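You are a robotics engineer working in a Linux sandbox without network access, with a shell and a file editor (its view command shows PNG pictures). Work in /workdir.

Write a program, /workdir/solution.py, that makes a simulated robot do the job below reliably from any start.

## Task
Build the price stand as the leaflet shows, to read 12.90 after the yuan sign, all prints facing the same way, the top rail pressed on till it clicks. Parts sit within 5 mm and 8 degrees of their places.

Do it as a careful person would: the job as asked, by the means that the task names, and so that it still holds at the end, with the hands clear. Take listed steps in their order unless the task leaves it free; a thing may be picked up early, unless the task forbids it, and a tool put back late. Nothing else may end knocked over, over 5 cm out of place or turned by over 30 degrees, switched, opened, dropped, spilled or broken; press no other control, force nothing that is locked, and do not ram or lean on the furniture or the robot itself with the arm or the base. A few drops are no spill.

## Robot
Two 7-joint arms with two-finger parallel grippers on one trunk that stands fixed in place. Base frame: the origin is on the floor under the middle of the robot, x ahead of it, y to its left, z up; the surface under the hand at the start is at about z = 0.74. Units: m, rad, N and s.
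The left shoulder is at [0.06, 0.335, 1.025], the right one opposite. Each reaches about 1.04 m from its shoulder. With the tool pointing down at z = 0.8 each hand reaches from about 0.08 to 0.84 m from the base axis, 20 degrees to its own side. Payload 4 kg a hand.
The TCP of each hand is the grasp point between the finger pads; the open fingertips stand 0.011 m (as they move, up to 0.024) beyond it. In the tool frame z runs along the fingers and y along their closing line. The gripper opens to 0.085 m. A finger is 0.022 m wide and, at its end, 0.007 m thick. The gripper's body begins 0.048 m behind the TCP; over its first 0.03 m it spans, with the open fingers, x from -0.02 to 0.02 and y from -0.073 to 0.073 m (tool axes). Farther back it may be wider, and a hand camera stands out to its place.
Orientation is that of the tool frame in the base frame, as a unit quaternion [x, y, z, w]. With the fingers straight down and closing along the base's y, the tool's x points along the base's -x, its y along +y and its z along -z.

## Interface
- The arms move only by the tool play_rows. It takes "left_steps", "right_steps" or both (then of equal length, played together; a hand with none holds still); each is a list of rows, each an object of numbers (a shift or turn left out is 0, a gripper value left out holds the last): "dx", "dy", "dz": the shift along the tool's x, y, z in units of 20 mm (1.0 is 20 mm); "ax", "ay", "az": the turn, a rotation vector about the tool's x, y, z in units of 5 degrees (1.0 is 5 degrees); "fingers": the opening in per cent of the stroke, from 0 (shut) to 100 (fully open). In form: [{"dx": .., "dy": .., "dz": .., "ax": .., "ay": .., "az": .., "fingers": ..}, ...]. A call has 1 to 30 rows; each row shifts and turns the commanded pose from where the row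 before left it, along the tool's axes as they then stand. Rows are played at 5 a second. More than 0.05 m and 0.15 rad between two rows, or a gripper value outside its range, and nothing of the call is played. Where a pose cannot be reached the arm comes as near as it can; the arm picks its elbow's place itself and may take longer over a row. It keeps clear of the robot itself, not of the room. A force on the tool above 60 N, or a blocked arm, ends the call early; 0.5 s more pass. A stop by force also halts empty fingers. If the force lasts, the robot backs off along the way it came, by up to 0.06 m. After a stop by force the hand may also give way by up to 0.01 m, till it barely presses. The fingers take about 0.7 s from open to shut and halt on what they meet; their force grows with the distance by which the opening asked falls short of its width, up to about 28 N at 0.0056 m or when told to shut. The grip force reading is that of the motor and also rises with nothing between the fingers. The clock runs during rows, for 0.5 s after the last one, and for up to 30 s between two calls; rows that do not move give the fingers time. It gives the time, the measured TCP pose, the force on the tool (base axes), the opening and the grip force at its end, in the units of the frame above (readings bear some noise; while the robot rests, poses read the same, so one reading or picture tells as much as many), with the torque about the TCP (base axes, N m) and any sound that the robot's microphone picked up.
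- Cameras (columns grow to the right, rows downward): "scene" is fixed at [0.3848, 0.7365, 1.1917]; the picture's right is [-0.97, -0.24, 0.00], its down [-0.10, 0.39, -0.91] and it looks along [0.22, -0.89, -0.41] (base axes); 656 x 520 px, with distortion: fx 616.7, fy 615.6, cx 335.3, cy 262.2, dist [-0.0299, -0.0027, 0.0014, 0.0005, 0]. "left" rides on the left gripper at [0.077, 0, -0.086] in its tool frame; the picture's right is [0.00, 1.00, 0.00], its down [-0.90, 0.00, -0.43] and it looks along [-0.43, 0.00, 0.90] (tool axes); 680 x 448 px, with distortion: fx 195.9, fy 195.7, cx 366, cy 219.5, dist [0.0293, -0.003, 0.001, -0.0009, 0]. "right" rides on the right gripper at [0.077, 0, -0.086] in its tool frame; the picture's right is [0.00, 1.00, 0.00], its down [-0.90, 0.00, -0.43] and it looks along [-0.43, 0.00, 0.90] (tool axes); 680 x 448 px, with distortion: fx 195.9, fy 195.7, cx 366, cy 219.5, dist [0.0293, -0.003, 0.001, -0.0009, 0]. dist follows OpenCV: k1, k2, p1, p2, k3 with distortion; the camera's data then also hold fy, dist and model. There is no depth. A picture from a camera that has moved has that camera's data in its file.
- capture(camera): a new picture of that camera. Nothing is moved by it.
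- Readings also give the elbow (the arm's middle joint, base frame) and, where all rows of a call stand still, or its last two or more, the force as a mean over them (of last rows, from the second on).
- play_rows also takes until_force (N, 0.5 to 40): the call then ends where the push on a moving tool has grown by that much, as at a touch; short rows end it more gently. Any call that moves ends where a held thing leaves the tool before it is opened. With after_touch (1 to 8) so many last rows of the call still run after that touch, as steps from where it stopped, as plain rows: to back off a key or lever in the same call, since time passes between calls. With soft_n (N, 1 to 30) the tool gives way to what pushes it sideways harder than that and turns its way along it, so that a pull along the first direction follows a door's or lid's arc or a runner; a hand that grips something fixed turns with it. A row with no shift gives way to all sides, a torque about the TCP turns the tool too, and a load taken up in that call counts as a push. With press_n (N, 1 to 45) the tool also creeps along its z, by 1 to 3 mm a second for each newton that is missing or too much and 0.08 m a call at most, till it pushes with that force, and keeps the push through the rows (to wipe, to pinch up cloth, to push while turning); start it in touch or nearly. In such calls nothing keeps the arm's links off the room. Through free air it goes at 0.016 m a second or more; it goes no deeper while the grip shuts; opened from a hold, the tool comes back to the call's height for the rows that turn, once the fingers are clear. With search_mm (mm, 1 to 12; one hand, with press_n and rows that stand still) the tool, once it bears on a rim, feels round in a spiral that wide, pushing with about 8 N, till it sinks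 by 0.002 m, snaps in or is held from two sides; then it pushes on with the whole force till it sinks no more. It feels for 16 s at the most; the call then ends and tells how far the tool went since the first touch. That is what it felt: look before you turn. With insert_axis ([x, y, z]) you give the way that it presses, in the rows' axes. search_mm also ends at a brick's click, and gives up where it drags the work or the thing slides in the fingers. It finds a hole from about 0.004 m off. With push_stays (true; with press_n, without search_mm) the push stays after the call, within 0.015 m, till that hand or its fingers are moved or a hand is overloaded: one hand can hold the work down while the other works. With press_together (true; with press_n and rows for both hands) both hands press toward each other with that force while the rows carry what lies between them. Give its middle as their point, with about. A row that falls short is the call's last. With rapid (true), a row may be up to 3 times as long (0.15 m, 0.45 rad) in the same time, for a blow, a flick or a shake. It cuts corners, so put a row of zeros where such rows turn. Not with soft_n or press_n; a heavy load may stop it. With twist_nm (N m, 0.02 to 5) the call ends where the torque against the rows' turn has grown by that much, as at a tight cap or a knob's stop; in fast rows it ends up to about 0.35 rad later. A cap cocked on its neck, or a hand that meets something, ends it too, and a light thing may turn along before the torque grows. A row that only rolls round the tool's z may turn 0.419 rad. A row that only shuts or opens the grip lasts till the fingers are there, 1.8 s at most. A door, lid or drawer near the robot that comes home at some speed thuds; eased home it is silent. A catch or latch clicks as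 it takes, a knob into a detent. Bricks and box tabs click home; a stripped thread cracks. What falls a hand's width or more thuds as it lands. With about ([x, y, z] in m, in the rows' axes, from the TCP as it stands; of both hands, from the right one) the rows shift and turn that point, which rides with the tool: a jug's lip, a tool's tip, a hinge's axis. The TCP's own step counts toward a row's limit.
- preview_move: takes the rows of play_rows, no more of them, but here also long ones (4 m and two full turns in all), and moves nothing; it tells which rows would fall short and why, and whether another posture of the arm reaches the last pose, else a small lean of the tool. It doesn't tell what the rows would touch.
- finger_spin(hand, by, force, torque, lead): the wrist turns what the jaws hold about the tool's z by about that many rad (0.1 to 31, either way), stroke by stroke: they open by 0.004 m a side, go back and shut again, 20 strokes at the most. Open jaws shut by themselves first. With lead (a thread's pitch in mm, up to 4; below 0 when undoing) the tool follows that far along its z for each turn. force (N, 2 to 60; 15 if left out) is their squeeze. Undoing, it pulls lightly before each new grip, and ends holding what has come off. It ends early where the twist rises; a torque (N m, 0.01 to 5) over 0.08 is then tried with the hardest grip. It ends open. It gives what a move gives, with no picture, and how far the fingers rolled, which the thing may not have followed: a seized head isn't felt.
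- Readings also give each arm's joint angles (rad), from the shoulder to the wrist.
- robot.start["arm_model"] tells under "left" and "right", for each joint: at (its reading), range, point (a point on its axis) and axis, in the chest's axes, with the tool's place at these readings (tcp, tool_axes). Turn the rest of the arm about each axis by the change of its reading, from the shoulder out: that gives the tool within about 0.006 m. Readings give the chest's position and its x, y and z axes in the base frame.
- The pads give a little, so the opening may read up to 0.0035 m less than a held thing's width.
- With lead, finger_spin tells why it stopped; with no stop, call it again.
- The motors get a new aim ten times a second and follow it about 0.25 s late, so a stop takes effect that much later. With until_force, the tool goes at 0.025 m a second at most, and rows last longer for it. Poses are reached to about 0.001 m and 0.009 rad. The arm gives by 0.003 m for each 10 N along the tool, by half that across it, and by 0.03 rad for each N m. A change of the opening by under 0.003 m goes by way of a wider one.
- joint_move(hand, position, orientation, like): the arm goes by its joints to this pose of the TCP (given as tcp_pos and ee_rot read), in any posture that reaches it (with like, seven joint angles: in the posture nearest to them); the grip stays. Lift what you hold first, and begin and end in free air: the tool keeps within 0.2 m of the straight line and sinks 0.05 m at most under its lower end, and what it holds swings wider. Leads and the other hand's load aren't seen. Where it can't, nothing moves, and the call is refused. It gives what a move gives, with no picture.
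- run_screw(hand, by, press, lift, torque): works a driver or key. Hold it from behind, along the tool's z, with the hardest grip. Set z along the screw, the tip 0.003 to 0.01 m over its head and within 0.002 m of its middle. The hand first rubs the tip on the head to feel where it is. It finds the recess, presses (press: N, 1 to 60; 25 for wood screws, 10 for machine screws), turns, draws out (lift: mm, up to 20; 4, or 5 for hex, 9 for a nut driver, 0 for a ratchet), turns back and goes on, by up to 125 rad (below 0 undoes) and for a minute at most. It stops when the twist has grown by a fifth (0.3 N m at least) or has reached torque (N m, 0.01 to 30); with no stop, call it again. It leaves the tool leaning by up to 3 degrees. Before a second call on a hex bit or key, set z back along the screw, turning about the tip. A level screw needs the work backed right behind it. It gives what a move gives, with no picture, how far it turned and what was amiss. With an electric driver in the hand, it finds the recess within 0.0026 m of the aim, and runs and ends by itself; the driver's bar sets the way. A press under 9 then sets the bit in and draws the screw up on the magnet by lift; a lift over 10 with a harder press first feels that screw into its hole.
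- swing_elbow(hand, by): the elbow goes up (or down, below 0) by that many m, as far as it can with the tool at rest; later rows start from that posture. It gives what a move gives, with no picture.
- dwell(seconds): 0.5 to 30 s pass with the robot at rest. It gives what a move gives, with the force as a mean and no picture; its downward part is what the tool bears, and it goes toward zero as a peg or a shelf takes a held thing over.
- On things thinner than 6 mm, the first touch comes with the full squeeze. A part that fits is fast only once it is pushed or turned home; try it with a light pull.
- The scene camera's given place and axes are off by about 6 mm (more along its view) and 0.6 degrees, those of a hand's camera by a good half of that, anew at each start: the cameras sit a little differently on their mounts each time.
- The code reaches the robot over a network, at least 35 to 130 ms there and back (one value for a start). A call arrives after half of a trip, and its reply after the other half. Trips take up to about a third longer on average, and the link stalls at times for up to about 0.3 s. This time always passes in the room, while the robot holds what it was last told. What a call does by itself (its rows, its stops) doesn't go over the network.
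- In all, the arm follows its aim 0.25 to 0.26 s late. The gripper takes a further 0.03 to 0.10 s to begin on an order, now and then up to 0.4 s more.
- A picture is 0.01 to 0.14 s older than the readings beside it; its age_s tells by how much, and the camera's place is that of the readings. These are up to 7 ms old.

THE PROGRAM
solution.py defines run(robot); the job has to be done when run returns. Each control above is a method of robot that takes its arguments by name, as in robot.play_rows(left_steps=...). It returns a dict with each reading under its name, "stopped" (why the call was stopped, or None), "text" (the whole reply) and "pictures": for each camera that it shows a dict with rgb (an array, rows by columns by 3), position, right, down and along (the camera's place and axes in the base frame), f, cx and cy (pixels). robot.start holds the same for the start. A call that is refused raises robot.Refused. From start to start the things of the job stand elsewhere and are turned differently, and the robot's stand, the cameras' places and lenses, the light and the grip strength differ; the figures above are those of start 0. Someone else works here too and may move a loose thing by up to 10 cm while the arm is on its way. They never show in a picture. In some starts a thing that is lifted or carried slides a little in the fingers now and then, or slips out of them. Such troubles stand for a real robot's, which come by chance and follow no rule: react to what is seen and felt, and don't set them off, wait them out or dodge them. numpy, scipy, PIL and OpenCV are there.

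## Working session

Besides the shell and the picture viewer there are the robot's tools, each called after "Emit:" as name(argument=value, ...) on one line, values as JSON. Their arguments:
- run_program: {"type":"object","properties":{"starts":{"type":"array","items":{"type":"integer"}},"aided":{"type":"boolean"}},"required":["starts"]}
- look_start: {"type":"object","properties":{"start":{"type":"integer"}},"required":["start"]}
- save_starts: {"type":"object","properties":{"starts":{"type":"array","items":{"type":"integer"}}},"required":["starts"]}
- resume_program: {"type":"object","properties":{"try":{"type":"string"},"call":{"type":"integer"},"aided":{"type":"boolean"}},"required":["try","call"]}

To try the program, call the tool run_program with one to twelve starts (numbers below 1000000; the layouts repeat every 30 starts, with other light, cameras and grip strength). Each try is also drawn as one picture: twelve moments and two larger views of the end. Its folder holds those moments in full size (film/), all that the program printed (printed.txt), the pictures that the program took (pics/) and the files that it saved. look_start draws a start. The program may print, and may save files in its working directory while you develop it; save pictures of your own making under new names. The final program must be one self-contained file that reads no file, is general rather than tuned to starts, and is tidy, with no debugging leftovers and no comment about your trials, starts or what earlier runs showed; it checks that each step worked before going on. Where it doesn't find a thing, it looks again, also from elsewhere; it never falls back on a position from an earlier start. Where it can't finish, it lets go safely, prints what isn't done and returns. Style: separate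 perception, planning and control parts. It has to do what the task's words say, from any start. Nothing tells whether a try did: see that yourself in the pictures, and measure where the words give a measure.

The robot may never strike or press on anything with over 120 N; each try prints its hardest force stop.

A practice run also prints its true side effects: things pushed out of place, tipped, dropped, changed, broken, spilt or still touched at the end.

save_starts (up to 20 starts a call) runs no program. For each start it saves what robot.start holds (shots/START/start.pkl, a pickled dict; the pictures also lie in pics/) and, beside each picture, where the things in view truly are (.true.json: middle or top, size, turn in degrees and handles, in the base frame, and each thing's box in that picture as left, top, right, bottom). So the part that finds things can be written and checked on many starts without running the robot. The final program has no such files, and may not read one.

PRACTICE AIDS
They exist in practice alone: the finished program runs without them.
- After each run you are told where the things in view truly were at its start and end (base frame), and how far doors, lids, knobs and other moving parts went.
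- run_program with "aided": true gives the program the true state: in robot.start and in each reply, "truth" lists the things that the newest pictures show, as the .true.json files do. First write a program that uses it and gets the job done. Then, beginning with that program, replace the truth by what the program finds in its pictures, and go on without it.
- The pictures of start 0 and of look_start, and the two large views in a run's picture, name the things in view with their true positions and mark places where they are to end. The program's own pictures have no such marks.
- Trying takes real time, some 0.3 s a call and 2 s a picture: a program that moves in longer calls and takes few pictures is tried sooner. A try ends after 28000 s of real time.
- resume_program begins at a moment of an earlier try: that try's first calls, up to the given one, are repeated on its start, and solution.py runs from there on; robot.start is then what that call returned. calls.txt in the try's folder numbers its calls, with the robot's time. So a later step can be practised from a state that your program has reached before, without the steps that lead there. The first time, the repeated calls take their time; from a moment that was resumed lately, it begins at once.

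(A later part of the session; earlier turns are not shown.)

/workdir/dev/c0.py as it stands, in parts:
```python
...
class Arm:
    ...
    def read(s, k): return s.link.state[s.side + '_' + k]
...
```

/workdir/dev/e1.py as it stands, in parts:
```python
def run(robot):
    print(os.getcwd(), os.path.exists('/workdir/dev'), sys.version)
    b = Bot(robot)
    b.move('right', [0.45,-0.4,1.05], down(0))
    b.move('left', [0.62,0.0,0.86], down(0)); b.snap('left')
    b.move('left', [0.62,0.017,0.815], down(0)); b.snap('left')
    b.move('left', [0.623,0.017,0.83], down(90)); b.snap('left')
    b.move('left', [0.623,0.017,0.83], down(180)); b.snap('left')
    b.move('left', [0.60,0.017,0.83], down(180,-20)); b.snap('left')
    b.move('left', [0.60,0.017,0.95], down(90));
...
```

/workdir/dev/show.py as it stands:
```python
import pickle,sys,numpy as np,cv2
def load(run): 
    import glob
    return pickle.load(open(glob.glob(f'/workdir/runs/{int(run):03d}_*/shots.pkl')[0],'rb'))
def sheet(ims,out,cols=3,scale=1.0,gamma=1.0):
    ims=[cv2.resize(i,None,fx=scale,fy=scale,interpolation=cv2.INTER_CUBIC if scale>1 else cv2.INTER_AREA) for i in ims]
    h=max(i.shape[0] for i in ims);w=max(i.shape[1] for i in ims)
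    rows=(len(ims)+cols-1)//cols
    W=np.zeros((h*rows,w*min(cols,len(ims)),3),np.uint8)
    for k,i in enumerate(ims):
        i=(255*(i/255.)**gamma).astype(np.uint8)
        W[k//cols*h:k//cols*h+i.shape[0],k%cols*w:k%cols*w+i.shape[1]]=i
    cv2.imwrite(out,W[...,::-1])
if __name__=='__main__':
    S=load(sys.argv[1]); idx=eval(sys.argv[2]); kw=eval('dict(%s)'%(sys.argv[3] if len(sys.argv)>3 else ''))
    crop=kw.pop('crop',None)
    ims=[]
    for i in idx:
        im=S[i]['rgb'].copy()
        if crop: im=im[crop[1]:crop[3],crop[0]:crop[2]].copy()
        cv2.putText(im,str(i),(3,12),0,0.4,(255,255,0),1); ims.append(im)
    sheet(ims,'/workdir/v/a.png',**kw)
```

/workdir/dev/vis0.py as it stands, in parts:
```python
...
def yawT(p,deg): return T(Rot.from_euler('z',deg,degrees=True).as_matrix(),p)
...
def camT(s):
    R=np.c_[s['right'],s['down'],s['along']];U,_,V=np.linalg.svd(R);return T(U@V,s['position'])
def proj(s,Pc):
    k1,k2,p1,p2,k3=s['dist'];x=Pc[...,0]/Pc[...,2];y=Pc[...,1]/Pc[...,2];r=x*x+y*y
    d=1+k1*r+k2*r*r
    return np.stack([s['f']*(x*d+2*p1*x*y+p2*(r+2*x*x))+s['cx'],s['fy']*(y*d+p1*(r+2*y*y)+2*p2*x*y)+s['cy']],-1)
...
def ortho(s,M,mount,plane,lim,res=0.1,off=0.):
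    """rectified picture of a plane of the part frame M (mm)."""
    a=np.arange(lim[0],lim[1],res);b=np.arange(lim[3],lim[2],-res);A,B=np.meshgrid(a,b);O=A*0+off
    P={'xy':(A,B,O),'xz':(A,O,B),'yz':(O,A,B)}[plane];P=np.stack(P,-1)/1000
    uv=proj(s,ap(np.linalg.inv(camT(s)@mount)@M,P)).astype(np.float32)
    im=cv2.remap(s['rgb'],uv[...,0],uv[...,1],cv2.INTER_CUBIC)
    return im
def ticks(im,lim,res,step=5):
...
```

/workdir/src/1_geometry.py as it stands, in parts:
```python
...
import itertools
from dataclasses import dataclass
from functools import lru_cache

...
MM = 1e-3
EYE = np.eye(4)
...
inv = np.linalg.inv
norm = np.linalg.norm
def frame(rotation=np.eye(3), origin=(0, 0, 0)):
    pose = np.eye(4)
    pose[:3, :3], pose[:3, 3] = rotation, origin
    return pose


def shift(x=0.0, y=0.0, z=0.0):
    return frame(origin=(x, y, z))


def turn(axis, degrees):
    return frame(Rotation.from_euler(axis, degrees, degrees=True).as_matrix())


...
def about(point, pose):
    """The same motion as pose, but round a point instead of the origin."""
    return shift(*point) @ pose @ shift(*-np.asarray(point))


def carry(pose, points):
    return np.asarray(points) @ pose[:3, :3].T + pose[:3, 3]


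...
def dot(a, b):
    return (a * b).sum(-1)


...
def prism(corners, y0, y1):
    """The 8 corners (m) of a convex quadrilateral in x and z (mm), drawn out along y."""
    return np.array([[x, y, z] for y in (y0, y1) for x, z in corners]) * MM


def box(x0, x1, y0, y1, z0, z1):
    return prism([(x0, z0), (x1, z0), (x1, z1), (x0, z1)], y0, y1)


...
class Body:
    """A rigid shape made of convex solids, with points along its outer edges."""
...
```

View /workdir/v/a.png

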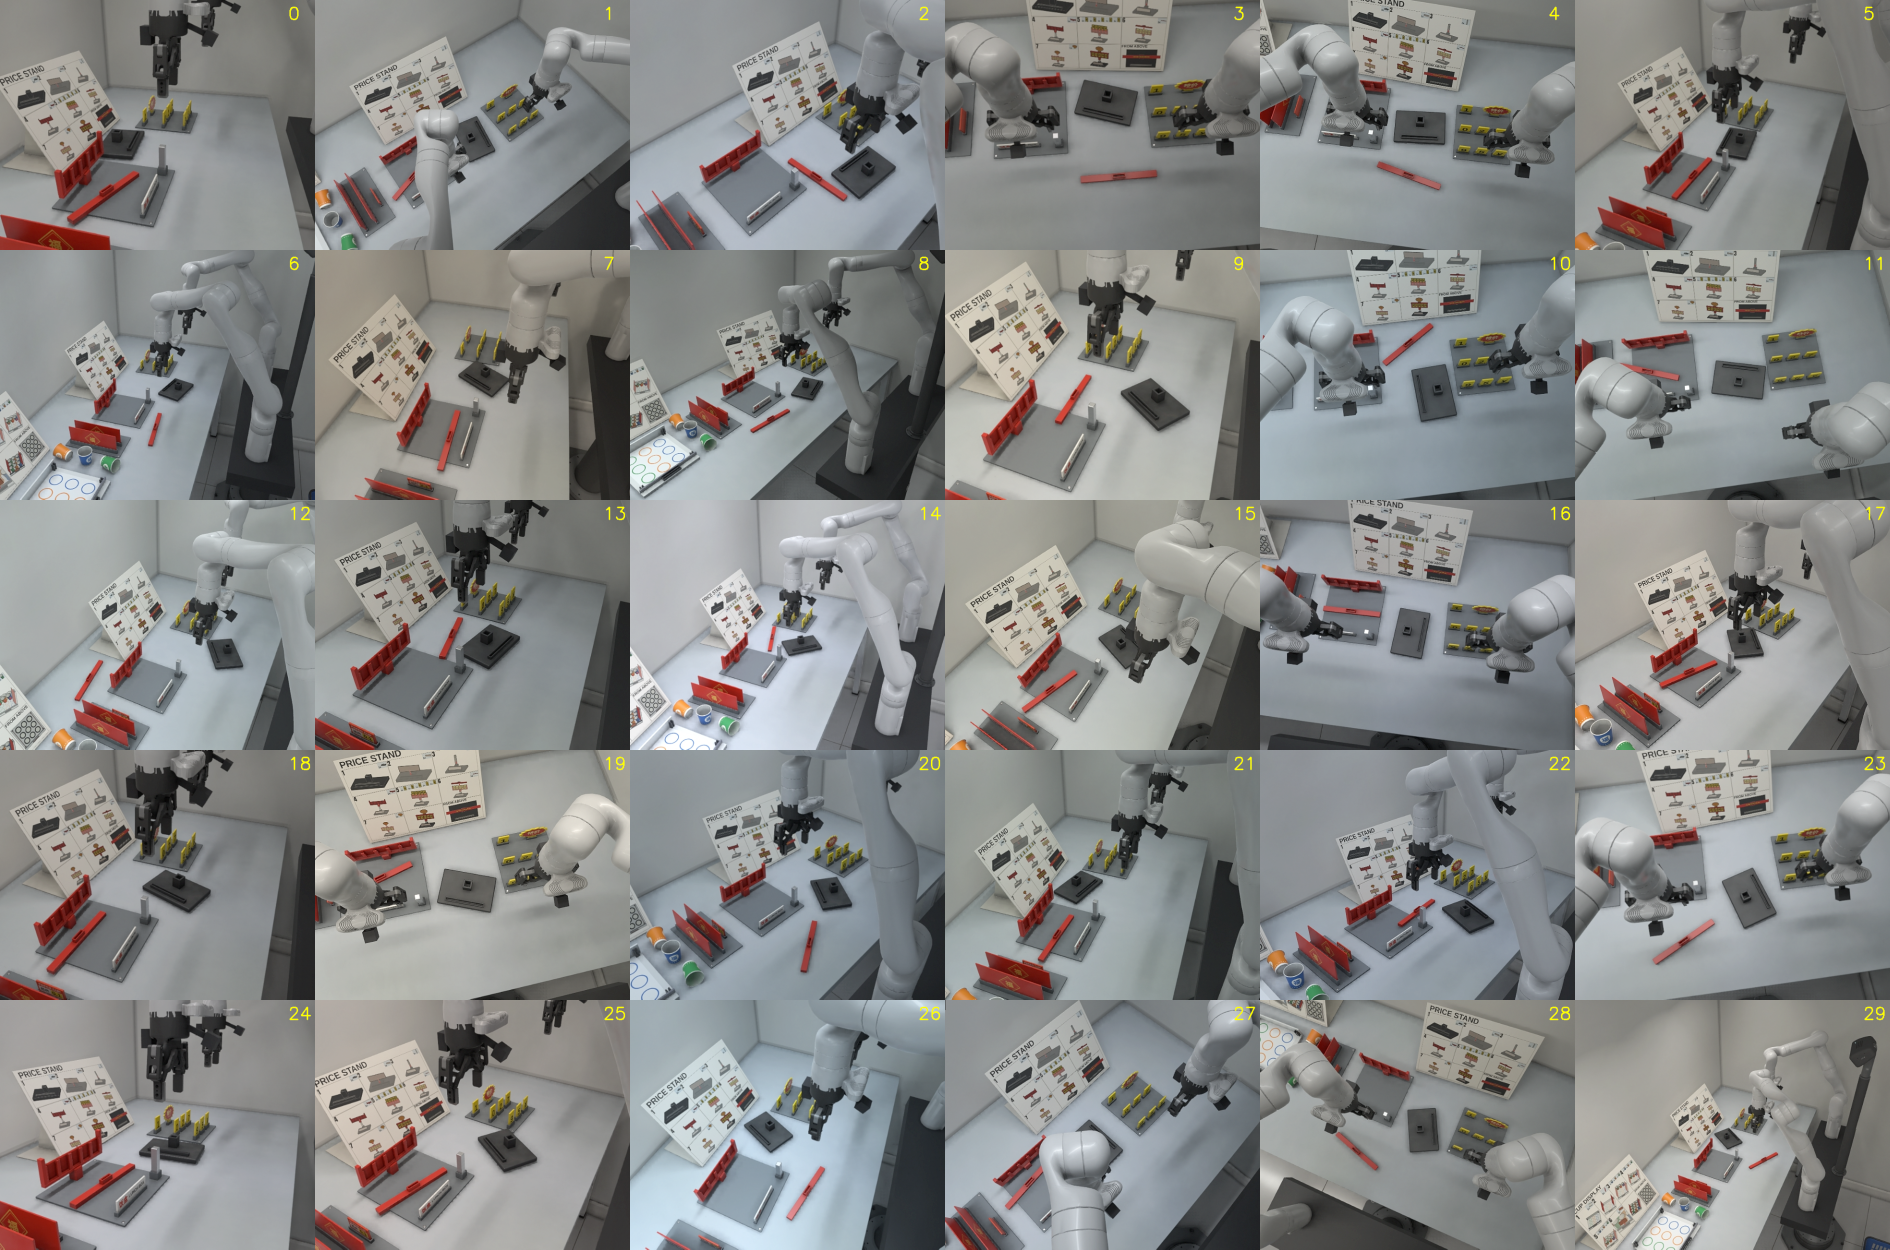

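```bash
cd /workdir; python3 - <<'E'
import sys,pickle; sys.path.insert(0,'dev')
from show import *
from vis0 import *
ims=[]
for run in ('015_start131','015_start141','015_start147'):
  S=pickle.load(open(f'runs/{run}/shots.pkl','rb'))
  T={t['name']:t for s in S[:14] for t in s['truth']}
  for n in [n for n in T if 'tile' in n]:
    t=T[n]; M=yawT((t['centre'][0],t['centre'][1],.746),-90); lim=(-25,25,-5,70)
    ims.append(ticks(ortho(S[8],M,np.eye(4),'xz',lim,.2,-2.5),lim,.2,10))
  print(run,[ (s['cam'][0],np.percentile(s['rgb'][:222].reshape(-1,3),70,axis=0).astype(int).tolist()) for s in S[:24]])
sheet(ims,'v/a.png',cols=7,gamma=.8)
E
```

```text
015_start131 [('l', [138, 146, 157]), ('l', [166, 175, 190]), ('l', [135, 122, 134]), ('l', [159, 165, 172]), ('l', [155, 159, 173]), ('l', [151, 158, 170]), ('l', [141, 149, 161]), ('r', [154, 161, 168]), ('r', [140, 147, 156]), ('r', [134, 140, 149]), ('r', [159, 164, 171]), ('r', [140, 147, 155]), ('r', [177, 184, 188]), ('r', [156, 163, 170]), ('l', [136, 144, 154]), ('l', [162, 171, 185]), ('l', [154, 162, 174]), ('l', [149, 156, 168]), ('l', [141, 150, 162]), ('l', [164, 170, 185]), ('l', [109, 109, 120]), ('l', [157, 166, 179]), ('l', [174, 183, 196]), ('r', [143, 151, 158])]
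015_start141 [('l', [153, 165, 169]), ('l', [156, 168, 175]), ('l', [132, 133, 137]), ('l', [161, 173, 177]), ('l', [135, 133, 135]), ('l', [147, 158, 162]), ('l', [149, 160, 166]), ('r', [121, 130, 138]), ('r', [107, 115, 123]), ('r', [106, 112, 118]), ('r', [126, 134, 143]), ('r', [101, 108, 114]), ('r', [129, 136, 141]), ('r', [116, 123, 131]), ('l', [141, 152, 155]), ('l', [157, 169, 175]), ('l', [154, 164, 168]), ('l', [138, 149, 155]), ('l', [142, 154, 158]), ('l', [145, 153, 159]), ('l', [91, 95, 99]), ('l', [149, 160, 165]), ('l', [174, 185, 188]), ('l', [164, 171, 168])]
015_start147 [('l', [146, 152, 160]), ('l', [150, 157, 168]), ('l', [116, 109, 108]), ('l', [146, 151, 161]), ('l', [121, 126, 136]), ('l', [144, 150, 161]), ('l', [141, 147, 158]), ('r', [140, 148, 154]), ('r', [132, 139, 146]), ('r', [125, 131, 136]), ('r', [142, 149, 157]), ('r', [132, 140, 147]), ('r', [141, 149, 154]), ('r', [126, 132, 137]), ('l', [146, 152, 161]), ('l', [154, 161, 172]), ('l', [138, 145, 154]), ('l', [134, 140, 151]), ('l', [137, 143, 153]), ('l', [144, 151, 162]), ('l', [131, 136, 146]), ('l', [132, 138, 147]), ('l', [153, 161, 170]), ('r', [125, 132, 138])]
```

View /workdir/v/a.png

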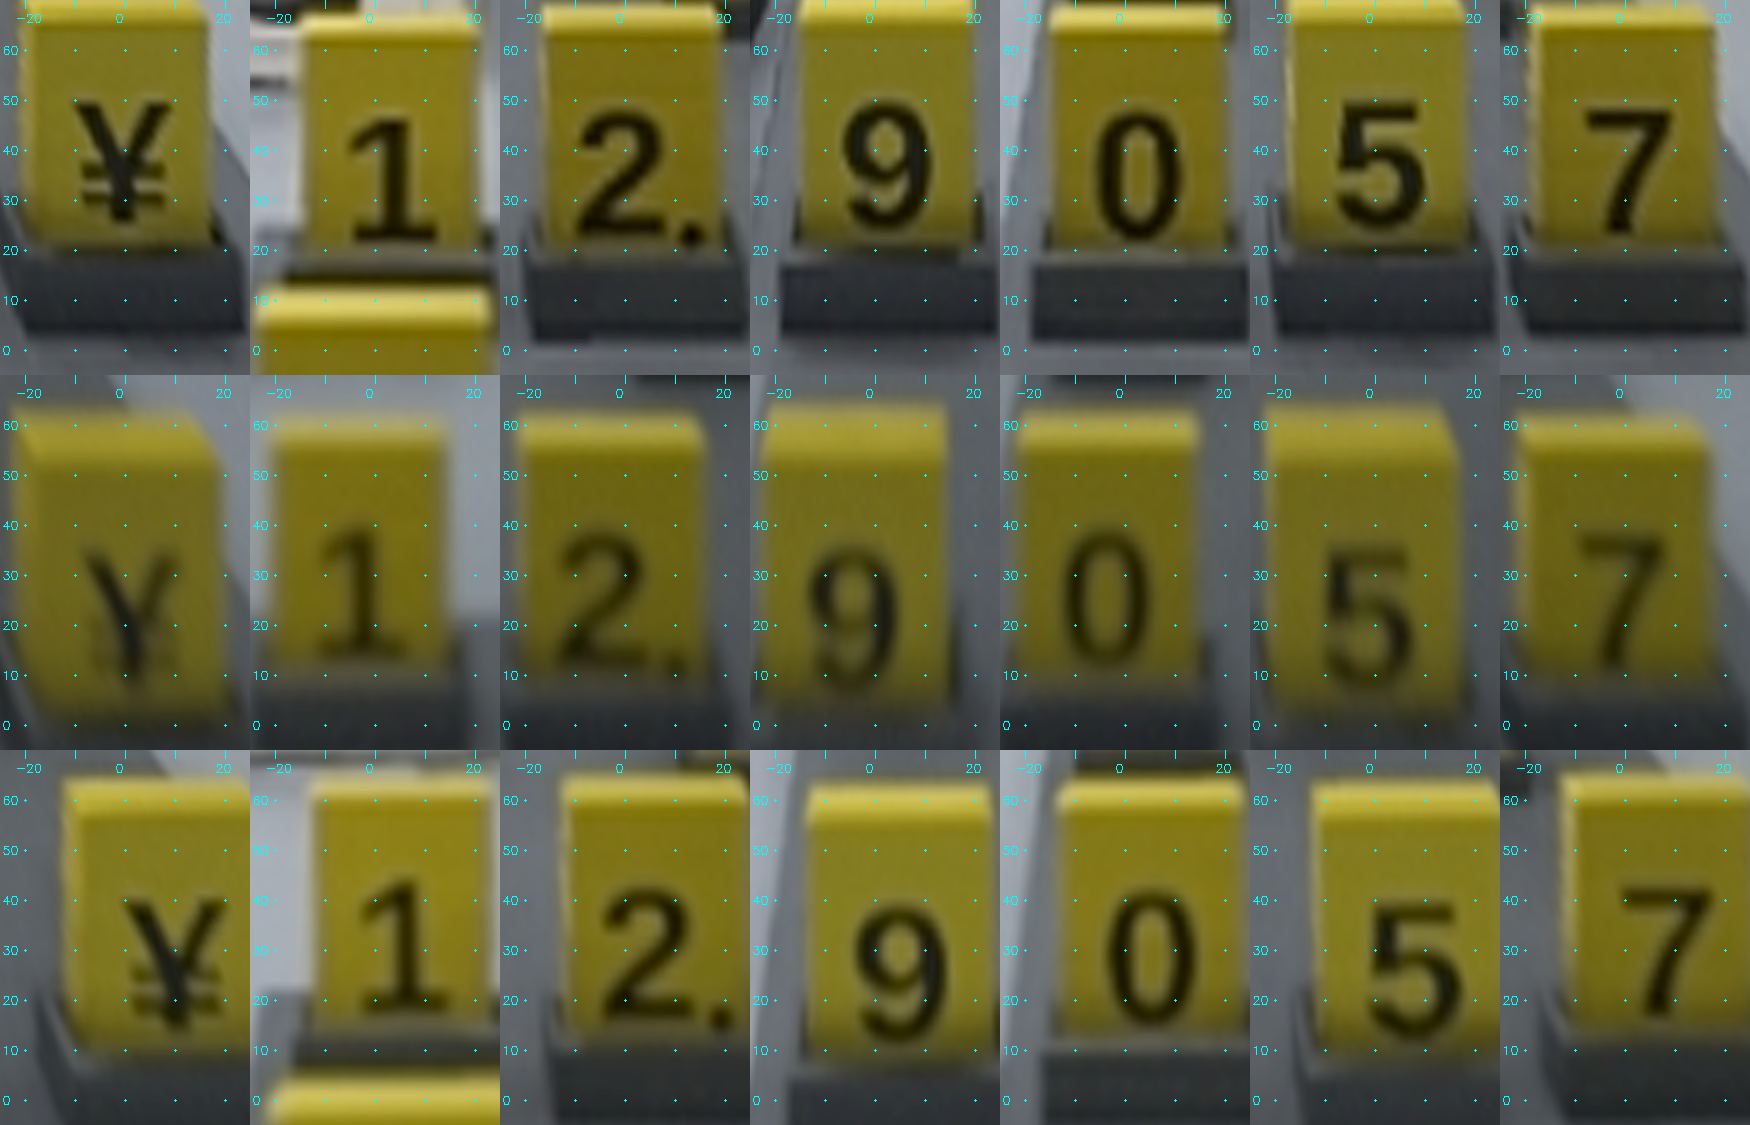

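```bash
cd /workdir; cat > src/2_parts.py <<'E'
# ======================================================================================
# The parts and the hands
#
# A part's axes: x to the reader's right, y to the back, z up; the origin is under its middle.
# ======================================================================================

TABLE = 0.74
RACK = TABLE + 6 * MM
STROKE = 85 * MM
SIDE = {"left": 1, "right": -1}
MOUNT = shift(0.077, 0, -0.086) @ turn("y", -25.47) @ turn("z", 90)


def finger_reach(opening):
    """How far the fingertips stand beyond the TCP."""
    return (11 + 13.3 * np.sqrt(max(0.0, 1 - (opening / STROKE) ** 2))) * MM


def hand_body(opening):
    return _hand_body(round(opening / MM))


@lru_cache(None)
def _hand_body(opening):
    half, tip = opening / 2, finger_reach(opening * MM) / MM
    solids = [
        box(-38, 38, -38, 38, -140, -62),
        box(40, 100, -25, 25, -125, -70),
        box(-60, -38, -15, 15, -150, -100),
        box(-48, 80, -48, 48, -200, -140),
        box(-48, 48, -48, 48, -330, -200),
    ]
    finger = [
        (11, half, half + 7.5, tip - 12, tip),
        (11, half, half + 14, tip - 38, tip - 12),
        (20, half, half + 30, tip - 58, tip - 36),
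        (20, min(half, 15), half + 45, tip - 75, tip - 50),
        (20, 15, 64 + half / 4, -100, tip - 75),
    ]
    for (x, y0, y1, z0, z1), side in itertools.product(finger, (1, -1)):
        solids.append(box(-x, x, side * y0, side * y1, z0, z1))
    return Body(solids, spacing=6 * MM)


@dataclass(frozen=True, eq=False)
class Grip:
    pose: np.ndarray  # of the tool, in the part's axes
    width: float
    cost: float


def grips(tips, toward, closing, width, leans=(0,), cost=0.0):
    """Grips with the fingertips at a point of the part (mm), the camera on either side."""
    found = []
    for lean, y in itertools.product(leans, (closing, -closing)):
        z = Rotation.from_rotvec(closing * np.radians(lean)).apply(toward)
        pose = frame(np.c_[np.cross(y, z), y, z], np.array(tips) * MM)
        found.append(Grip(pose @ shift(z=-finger_reach(width * MM)), width * MM, cost))
    return found


def edge_grips(x, z, thickness, closing, width, cost=0.0):
    """Grips on two edges of a flat part, from its front or its back."""
    return [
        grip
        for way in (1, -1)
        for grip in grips((x, way * (thickness / 2 - 0.5), z), way * Y, closing, width, cost=cost)
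    ]


class Print:
    """Pen strokes (mm) on a face, whose normal is the -y of its pose."""

    def __init__(self, face, area, strokes, pen, look, contrast):
        x0, x1, z0, z1 = area
        step = pen / 3
        grid = np.mgrid[x0:x1:step, z0:z1:step].reshape(2, -1).T
        away = np.full(len(grid), np.inf)
        for stroke in map(np.array, strokes):
            for a, b in zip(stroke, stroke[1:]):
                share = np.clip((grid - a) @ (b - a) / dot(b - a, b - a), 0, 1)
                away = np.minimum(away, norm(grid - a - share[:, None] * (b - a), axis=1))
        self.ink = contrast * np.clip(1.25 - 1.5 * away / pen, 0, 1)
        self.points = carry(face, np.insert(grid, 1, 0, axis=1) * MM)
        self.normal, self.look = -face[:3, 1], look


def arc(x, z, wide, high, start=0, end=360):
    angles = np.radians(np.linspace(start, end, 13))
    return list(zip(x + wide * np.cos(angles), z + high * np.sin(angles)))


FIGURES = {
    "yuan": [[(-7.5, 12), (0, -1), (7.5, 12)], [(0, -1), (0, -12)]]
    + [[(-6.5, z), (6.5, z)] for z in (-2, -6.5)],
    "0": [arc(0, 0, 6.2, 11)],
    "1": [[(-6, 7), (0.5, 11), (0.5, -11)], [(-6, -11), (7, -11)]],
    "2": [arc(-4.5, 5.5, 6, 5.5, 165, -35) + [(-10.5, -11), (2.5, -11)], [(9, -11), (10, -10)]],
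    "5": [[(6, 11), (-5, 11), (-5.5, 1)], arc(0, -4, 6.5, 7, 140, -160)],
    "7": [[(-6.5, 11), (6.5, 11), (0.5, -1), (-1, -12)]],
    "9": [arc(0, 4, 6.2, 7), arc(0, 0, 6.5, 11, 20, -145)],
}


def tile_prints(figure):
    """The large figure on a tile's front and the small one on its back."""
    large = FIGURES[figure]
    small = [np.array(stroke) * 0.5 for stroke in large]
    front = shift(0, -2.5 * MM, 29.5 * MM)
    back = shift(0, 2.5 * MM, 30.5 * MM) @ turn("z", 180)
    return (
        Print(front, (-14, 14, -15, 19), large, 4.0, "dark", 0.6),
        Print(back, (-10, 10, -12, 12), small, 2.5, "dark", 0.4),
    )


def cassette_body():
    solids = [
        box(-12.5, 12.5, -12.5, 12.5, 0, 29),
        box(-98.3, 98.3, -6.3, 7, 29, 36.5),
        box(-98.3, 98.3, 3.3, 7, 36.5, 78.5),
        box(-108.4, -98.3, -6.3, 6.3, 29, 99),
        box(98.3, 108.4, -6.3, 6.3, 29, 99),
    ]
    for x in (-60, -20, 20, 60):
        solids.append(box(x - 5, x + 5, -6.3, -3.3, 36.5, 78.5))
        solids.append(box(x - 1.5, x + 1.5, -3.3, 3.3, 36.5, 78.5))
    return Body(solids)


def star_body():
    def rim(step, share):
        angle = step * np.pi / 14
        return share * 49.5 * np.cos(angle), 48 + share * 29 * np.sin(angle)

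    points = [[(0, 48), rim(k - 1, 0.8), rim(k, 1), rim(k + 1, 0.8)] for k in range(0, 28, 2)]
    return Body([prism(point, -2, 2) for point in points] + [box(-15, 15, -2, 2, 0, 27)])


@dataclass(frozen=True, eq=False)
class Kind:
    body: Body
    look: str
    grips: list
    prints: tuple = ()
    twins: tuple = (EYE,)  # turns that leave the part the same
    bevel: float = 0.5 * MM
    depth: float = 0.0  # how far it goes into its seat
    push: float = 5.0  # the force that seats it


def turned_over(body):
    """A body as it is, and turned by half round each of its axes."""
    middle = body.middle * Z
    return (EYE, *(about(middle, turn(axis, 180)) for axis in "zyx"))


FACE_UP = turn("x", -90)
POLE_BODY = Body([box(-8, 8, -8, 8, 0, 85)])

FOOT = Kind(
    Body([box(-90, 90, -60, 60, 0, 18), box(-14, 14, -2, 26, 18, 52), box(-66, 66, -48.5, -35.5, 18, 26)]),
    "dark",
    grips((0, 12, 22), -Z, X, 28) + grips((0, 12, 22), -Z, Y, 28),
    (Print(shift(z=24 * MM) @ FACE_UP, (-55, 55, -54, 54), [[(-60, -42), (60, -42)]], 10, "dark", 0.15),),
    bevel=2.7 * MM,
)
PLATE = Kind(
    Body([box(-60, 60, -2, 2, 0, 36)]),
    "light",
    grips((0, 0, 15), -Z, Y, 4) + edge_grips(0, 18, 4, Z, 36),
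    (Print(shift(y=-2 * MM), (-54, 54, 10, 28), [[(-47, 18), (-24, 18)]], 16, "red", 0.3),),
    depth=8 * MM,
)
POLE = Kind(
    POLE_BODY,
    "light",
    grips((0, 0, 50), -Z, Y, 16) + grips((0, 7, 30), Y, X, 16),
    twins=tuple(end @ turn("z", a) for end in turned_over(POLE_BODY)[::2] for a in (0, 90, 180, 270)),
    depth=34 * MM,
    push=10.0,
)
CASSETTE = Kind(
    cassette_body(),
    "red",
    grips((0, 5.2, 46), -Z, Y, 3.7) + edge_grips(0, 14, 16, X, 25),
    (Print(shift(y=-5 * MM), (-90, 90, 42, 74), [[(x, 36), (x, 80)] for x in (-60, -20, 20, 60)], 10, "light", 0.1),),
    depth=28.5 * MM,
    push=10.0,
)
RAIL = Kind(
    Body([box(-112, 112, -10, 10, 0, 11.5), box(-19, 19, -5.5, 5.5, 11.5, 24)]),
    "red",
    grips((0, 0, 2), -Z, Y, 20) + grips((0, 8, 12), Y, Z, 24),
    twins=(EYE, turn("z", 180)),
    depth=7.5 * MM,
    push=15.0,
)
STAR = Kind(
    star_body(),
    "vivid",
    grips((0, 0, 44), -Z, Y, 4) + edge_grips(0, 11, 4, X, 30),
    (Print(shift(y=-2 * MM), (-30, 30, 12, 62), [[(-20, 48), (20, 48)]], 36, "red", 0.6),),
    depth=12 * MM,
)
TILE = Kind(
    Body([box(-18, 18, -2.5, 2.5, 0, 62)]),
    "yellow",
    grips((0, 0, 44), -Z, Y, 5) + edge_grips(0, 31, 5, X, 36),
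    depth=42 * MM,
)

PRICE = ("yuan", "1", "2", "9", "0")
TILES = {f"tile {figure}": replace(TILE, prints=tile_prints(figure)) for figure in FIGURES}
KINDS = {"foot": FOOT, "name plate": PLATE, "pole": POLE, "cassette": CASSETTE}
KINDS |= {"top rail": RAIL, "star": STAR, **TILES}

# The leaflet's steps: each part, the part that takes it, and its seat in that part's axes.
SEATS = {
    "name plate": ("foot", shift(0, -42 * MM, 18 * MM)),
    "pole": ("foot", shift(0, 12 * MM, 18 * MM)),
    "cassette": ("pole", shift(z=56.5 * MM)),
    **{
        f"tile {figure}": ("cassette", shift(40 * MM * slot, 0, 36.5 * MM))
        for slot, figure in enumerate(PRICE, -2)
    },
    "top rail": ("cassette", shift(z=91.5 * MM)),
    "star": ("top rail", shift(z=12 * MM)),
}


E
sed -i 's/from dataclasses import dataclass/from dataclasses import dataclass, replace/; s/from functools import lru_cache/from functools import cached_property, lru_cache/' src/1_geometry.py
cat > dev/lib.py <<'E'
import glob,sys,pickle,time
sys.path.insert(0,'/workdir/dev')
for _f in sorted(glob.glob('/workdir/src/[1-9]_*.py')): exec(compile(open(_f).read(),_f,'exec'))
from show import sheet
np.set_printoptions(suppress=True,linewidth=200,precision=4)
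E
python3 - <<'E'
import time;t=time.time()
exec(open('/workdir/dev/lib.py').read())
print(time.time()-t,{k:len(v.body.points) for k,v in KINDS.items()},len(hand_body(.03).points))
E
python3 - <<'E'
import sys,pickle; sys.path.insert(0,'/workdir/dev')
from show import *
import glob
ims=[]
for run in ('120','131','132','141','147'):
  S=pickle.load(open(f'/workdir/runs/015_start{run}/shots.pkl','rb'))
  from vis0 import *
  for i,s in enumerate(S):
    if s['tag'].startswith('fallen') and S[i-1]['tag']!=s['tag']:
      n=s['tag'][7:]; t=[t for q in S[i:i+2] for t in q['truth'] if t['name']==n]
      if not t: continue
      best=None
      for q in S[i:i+2]:
        P=ap(np.linalg.inv(camT(q)),np.array(t[0]['centre'])); uv=proj(q,P)
        sc=uv[1]+abs(uv[0]-340)*.3+(1000 if uv[1]<25 else 0)
        if best is None or sc<best[0]: best=(sc,q,uv,P[2])
      _,q,uv,z=best; r=int(196/z*max(t[0]['size'])*.7)
      im=cv2.getRectSubPix(q['rgb'],(2*r,2*r),tuple(map(float,uv))); im=cv2.resize(im,(200,200),interpolation=cv2.INTER_CUBIC); cv2.putText(im,f'{run} {i} t{t[0]["tilt"]}',(2,12),0,.45,(0,255,255),1); ims.append(im)
sheet(ims,'/workdir/v/a.png',cols=9)
E
```

```text
1.1348156929016113 {'foot': 750, 'name plate': 260, 'pole': 192, 'cassette': 1117, 'top rail': 474, 'star': 332, 'tile yuan': 168, 'tile 0': 168, 'tile 1': 168, 'tile 2': 168, 'tile 5': 168, 'tile 7': 168, 'tile 9': 168} 870
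```

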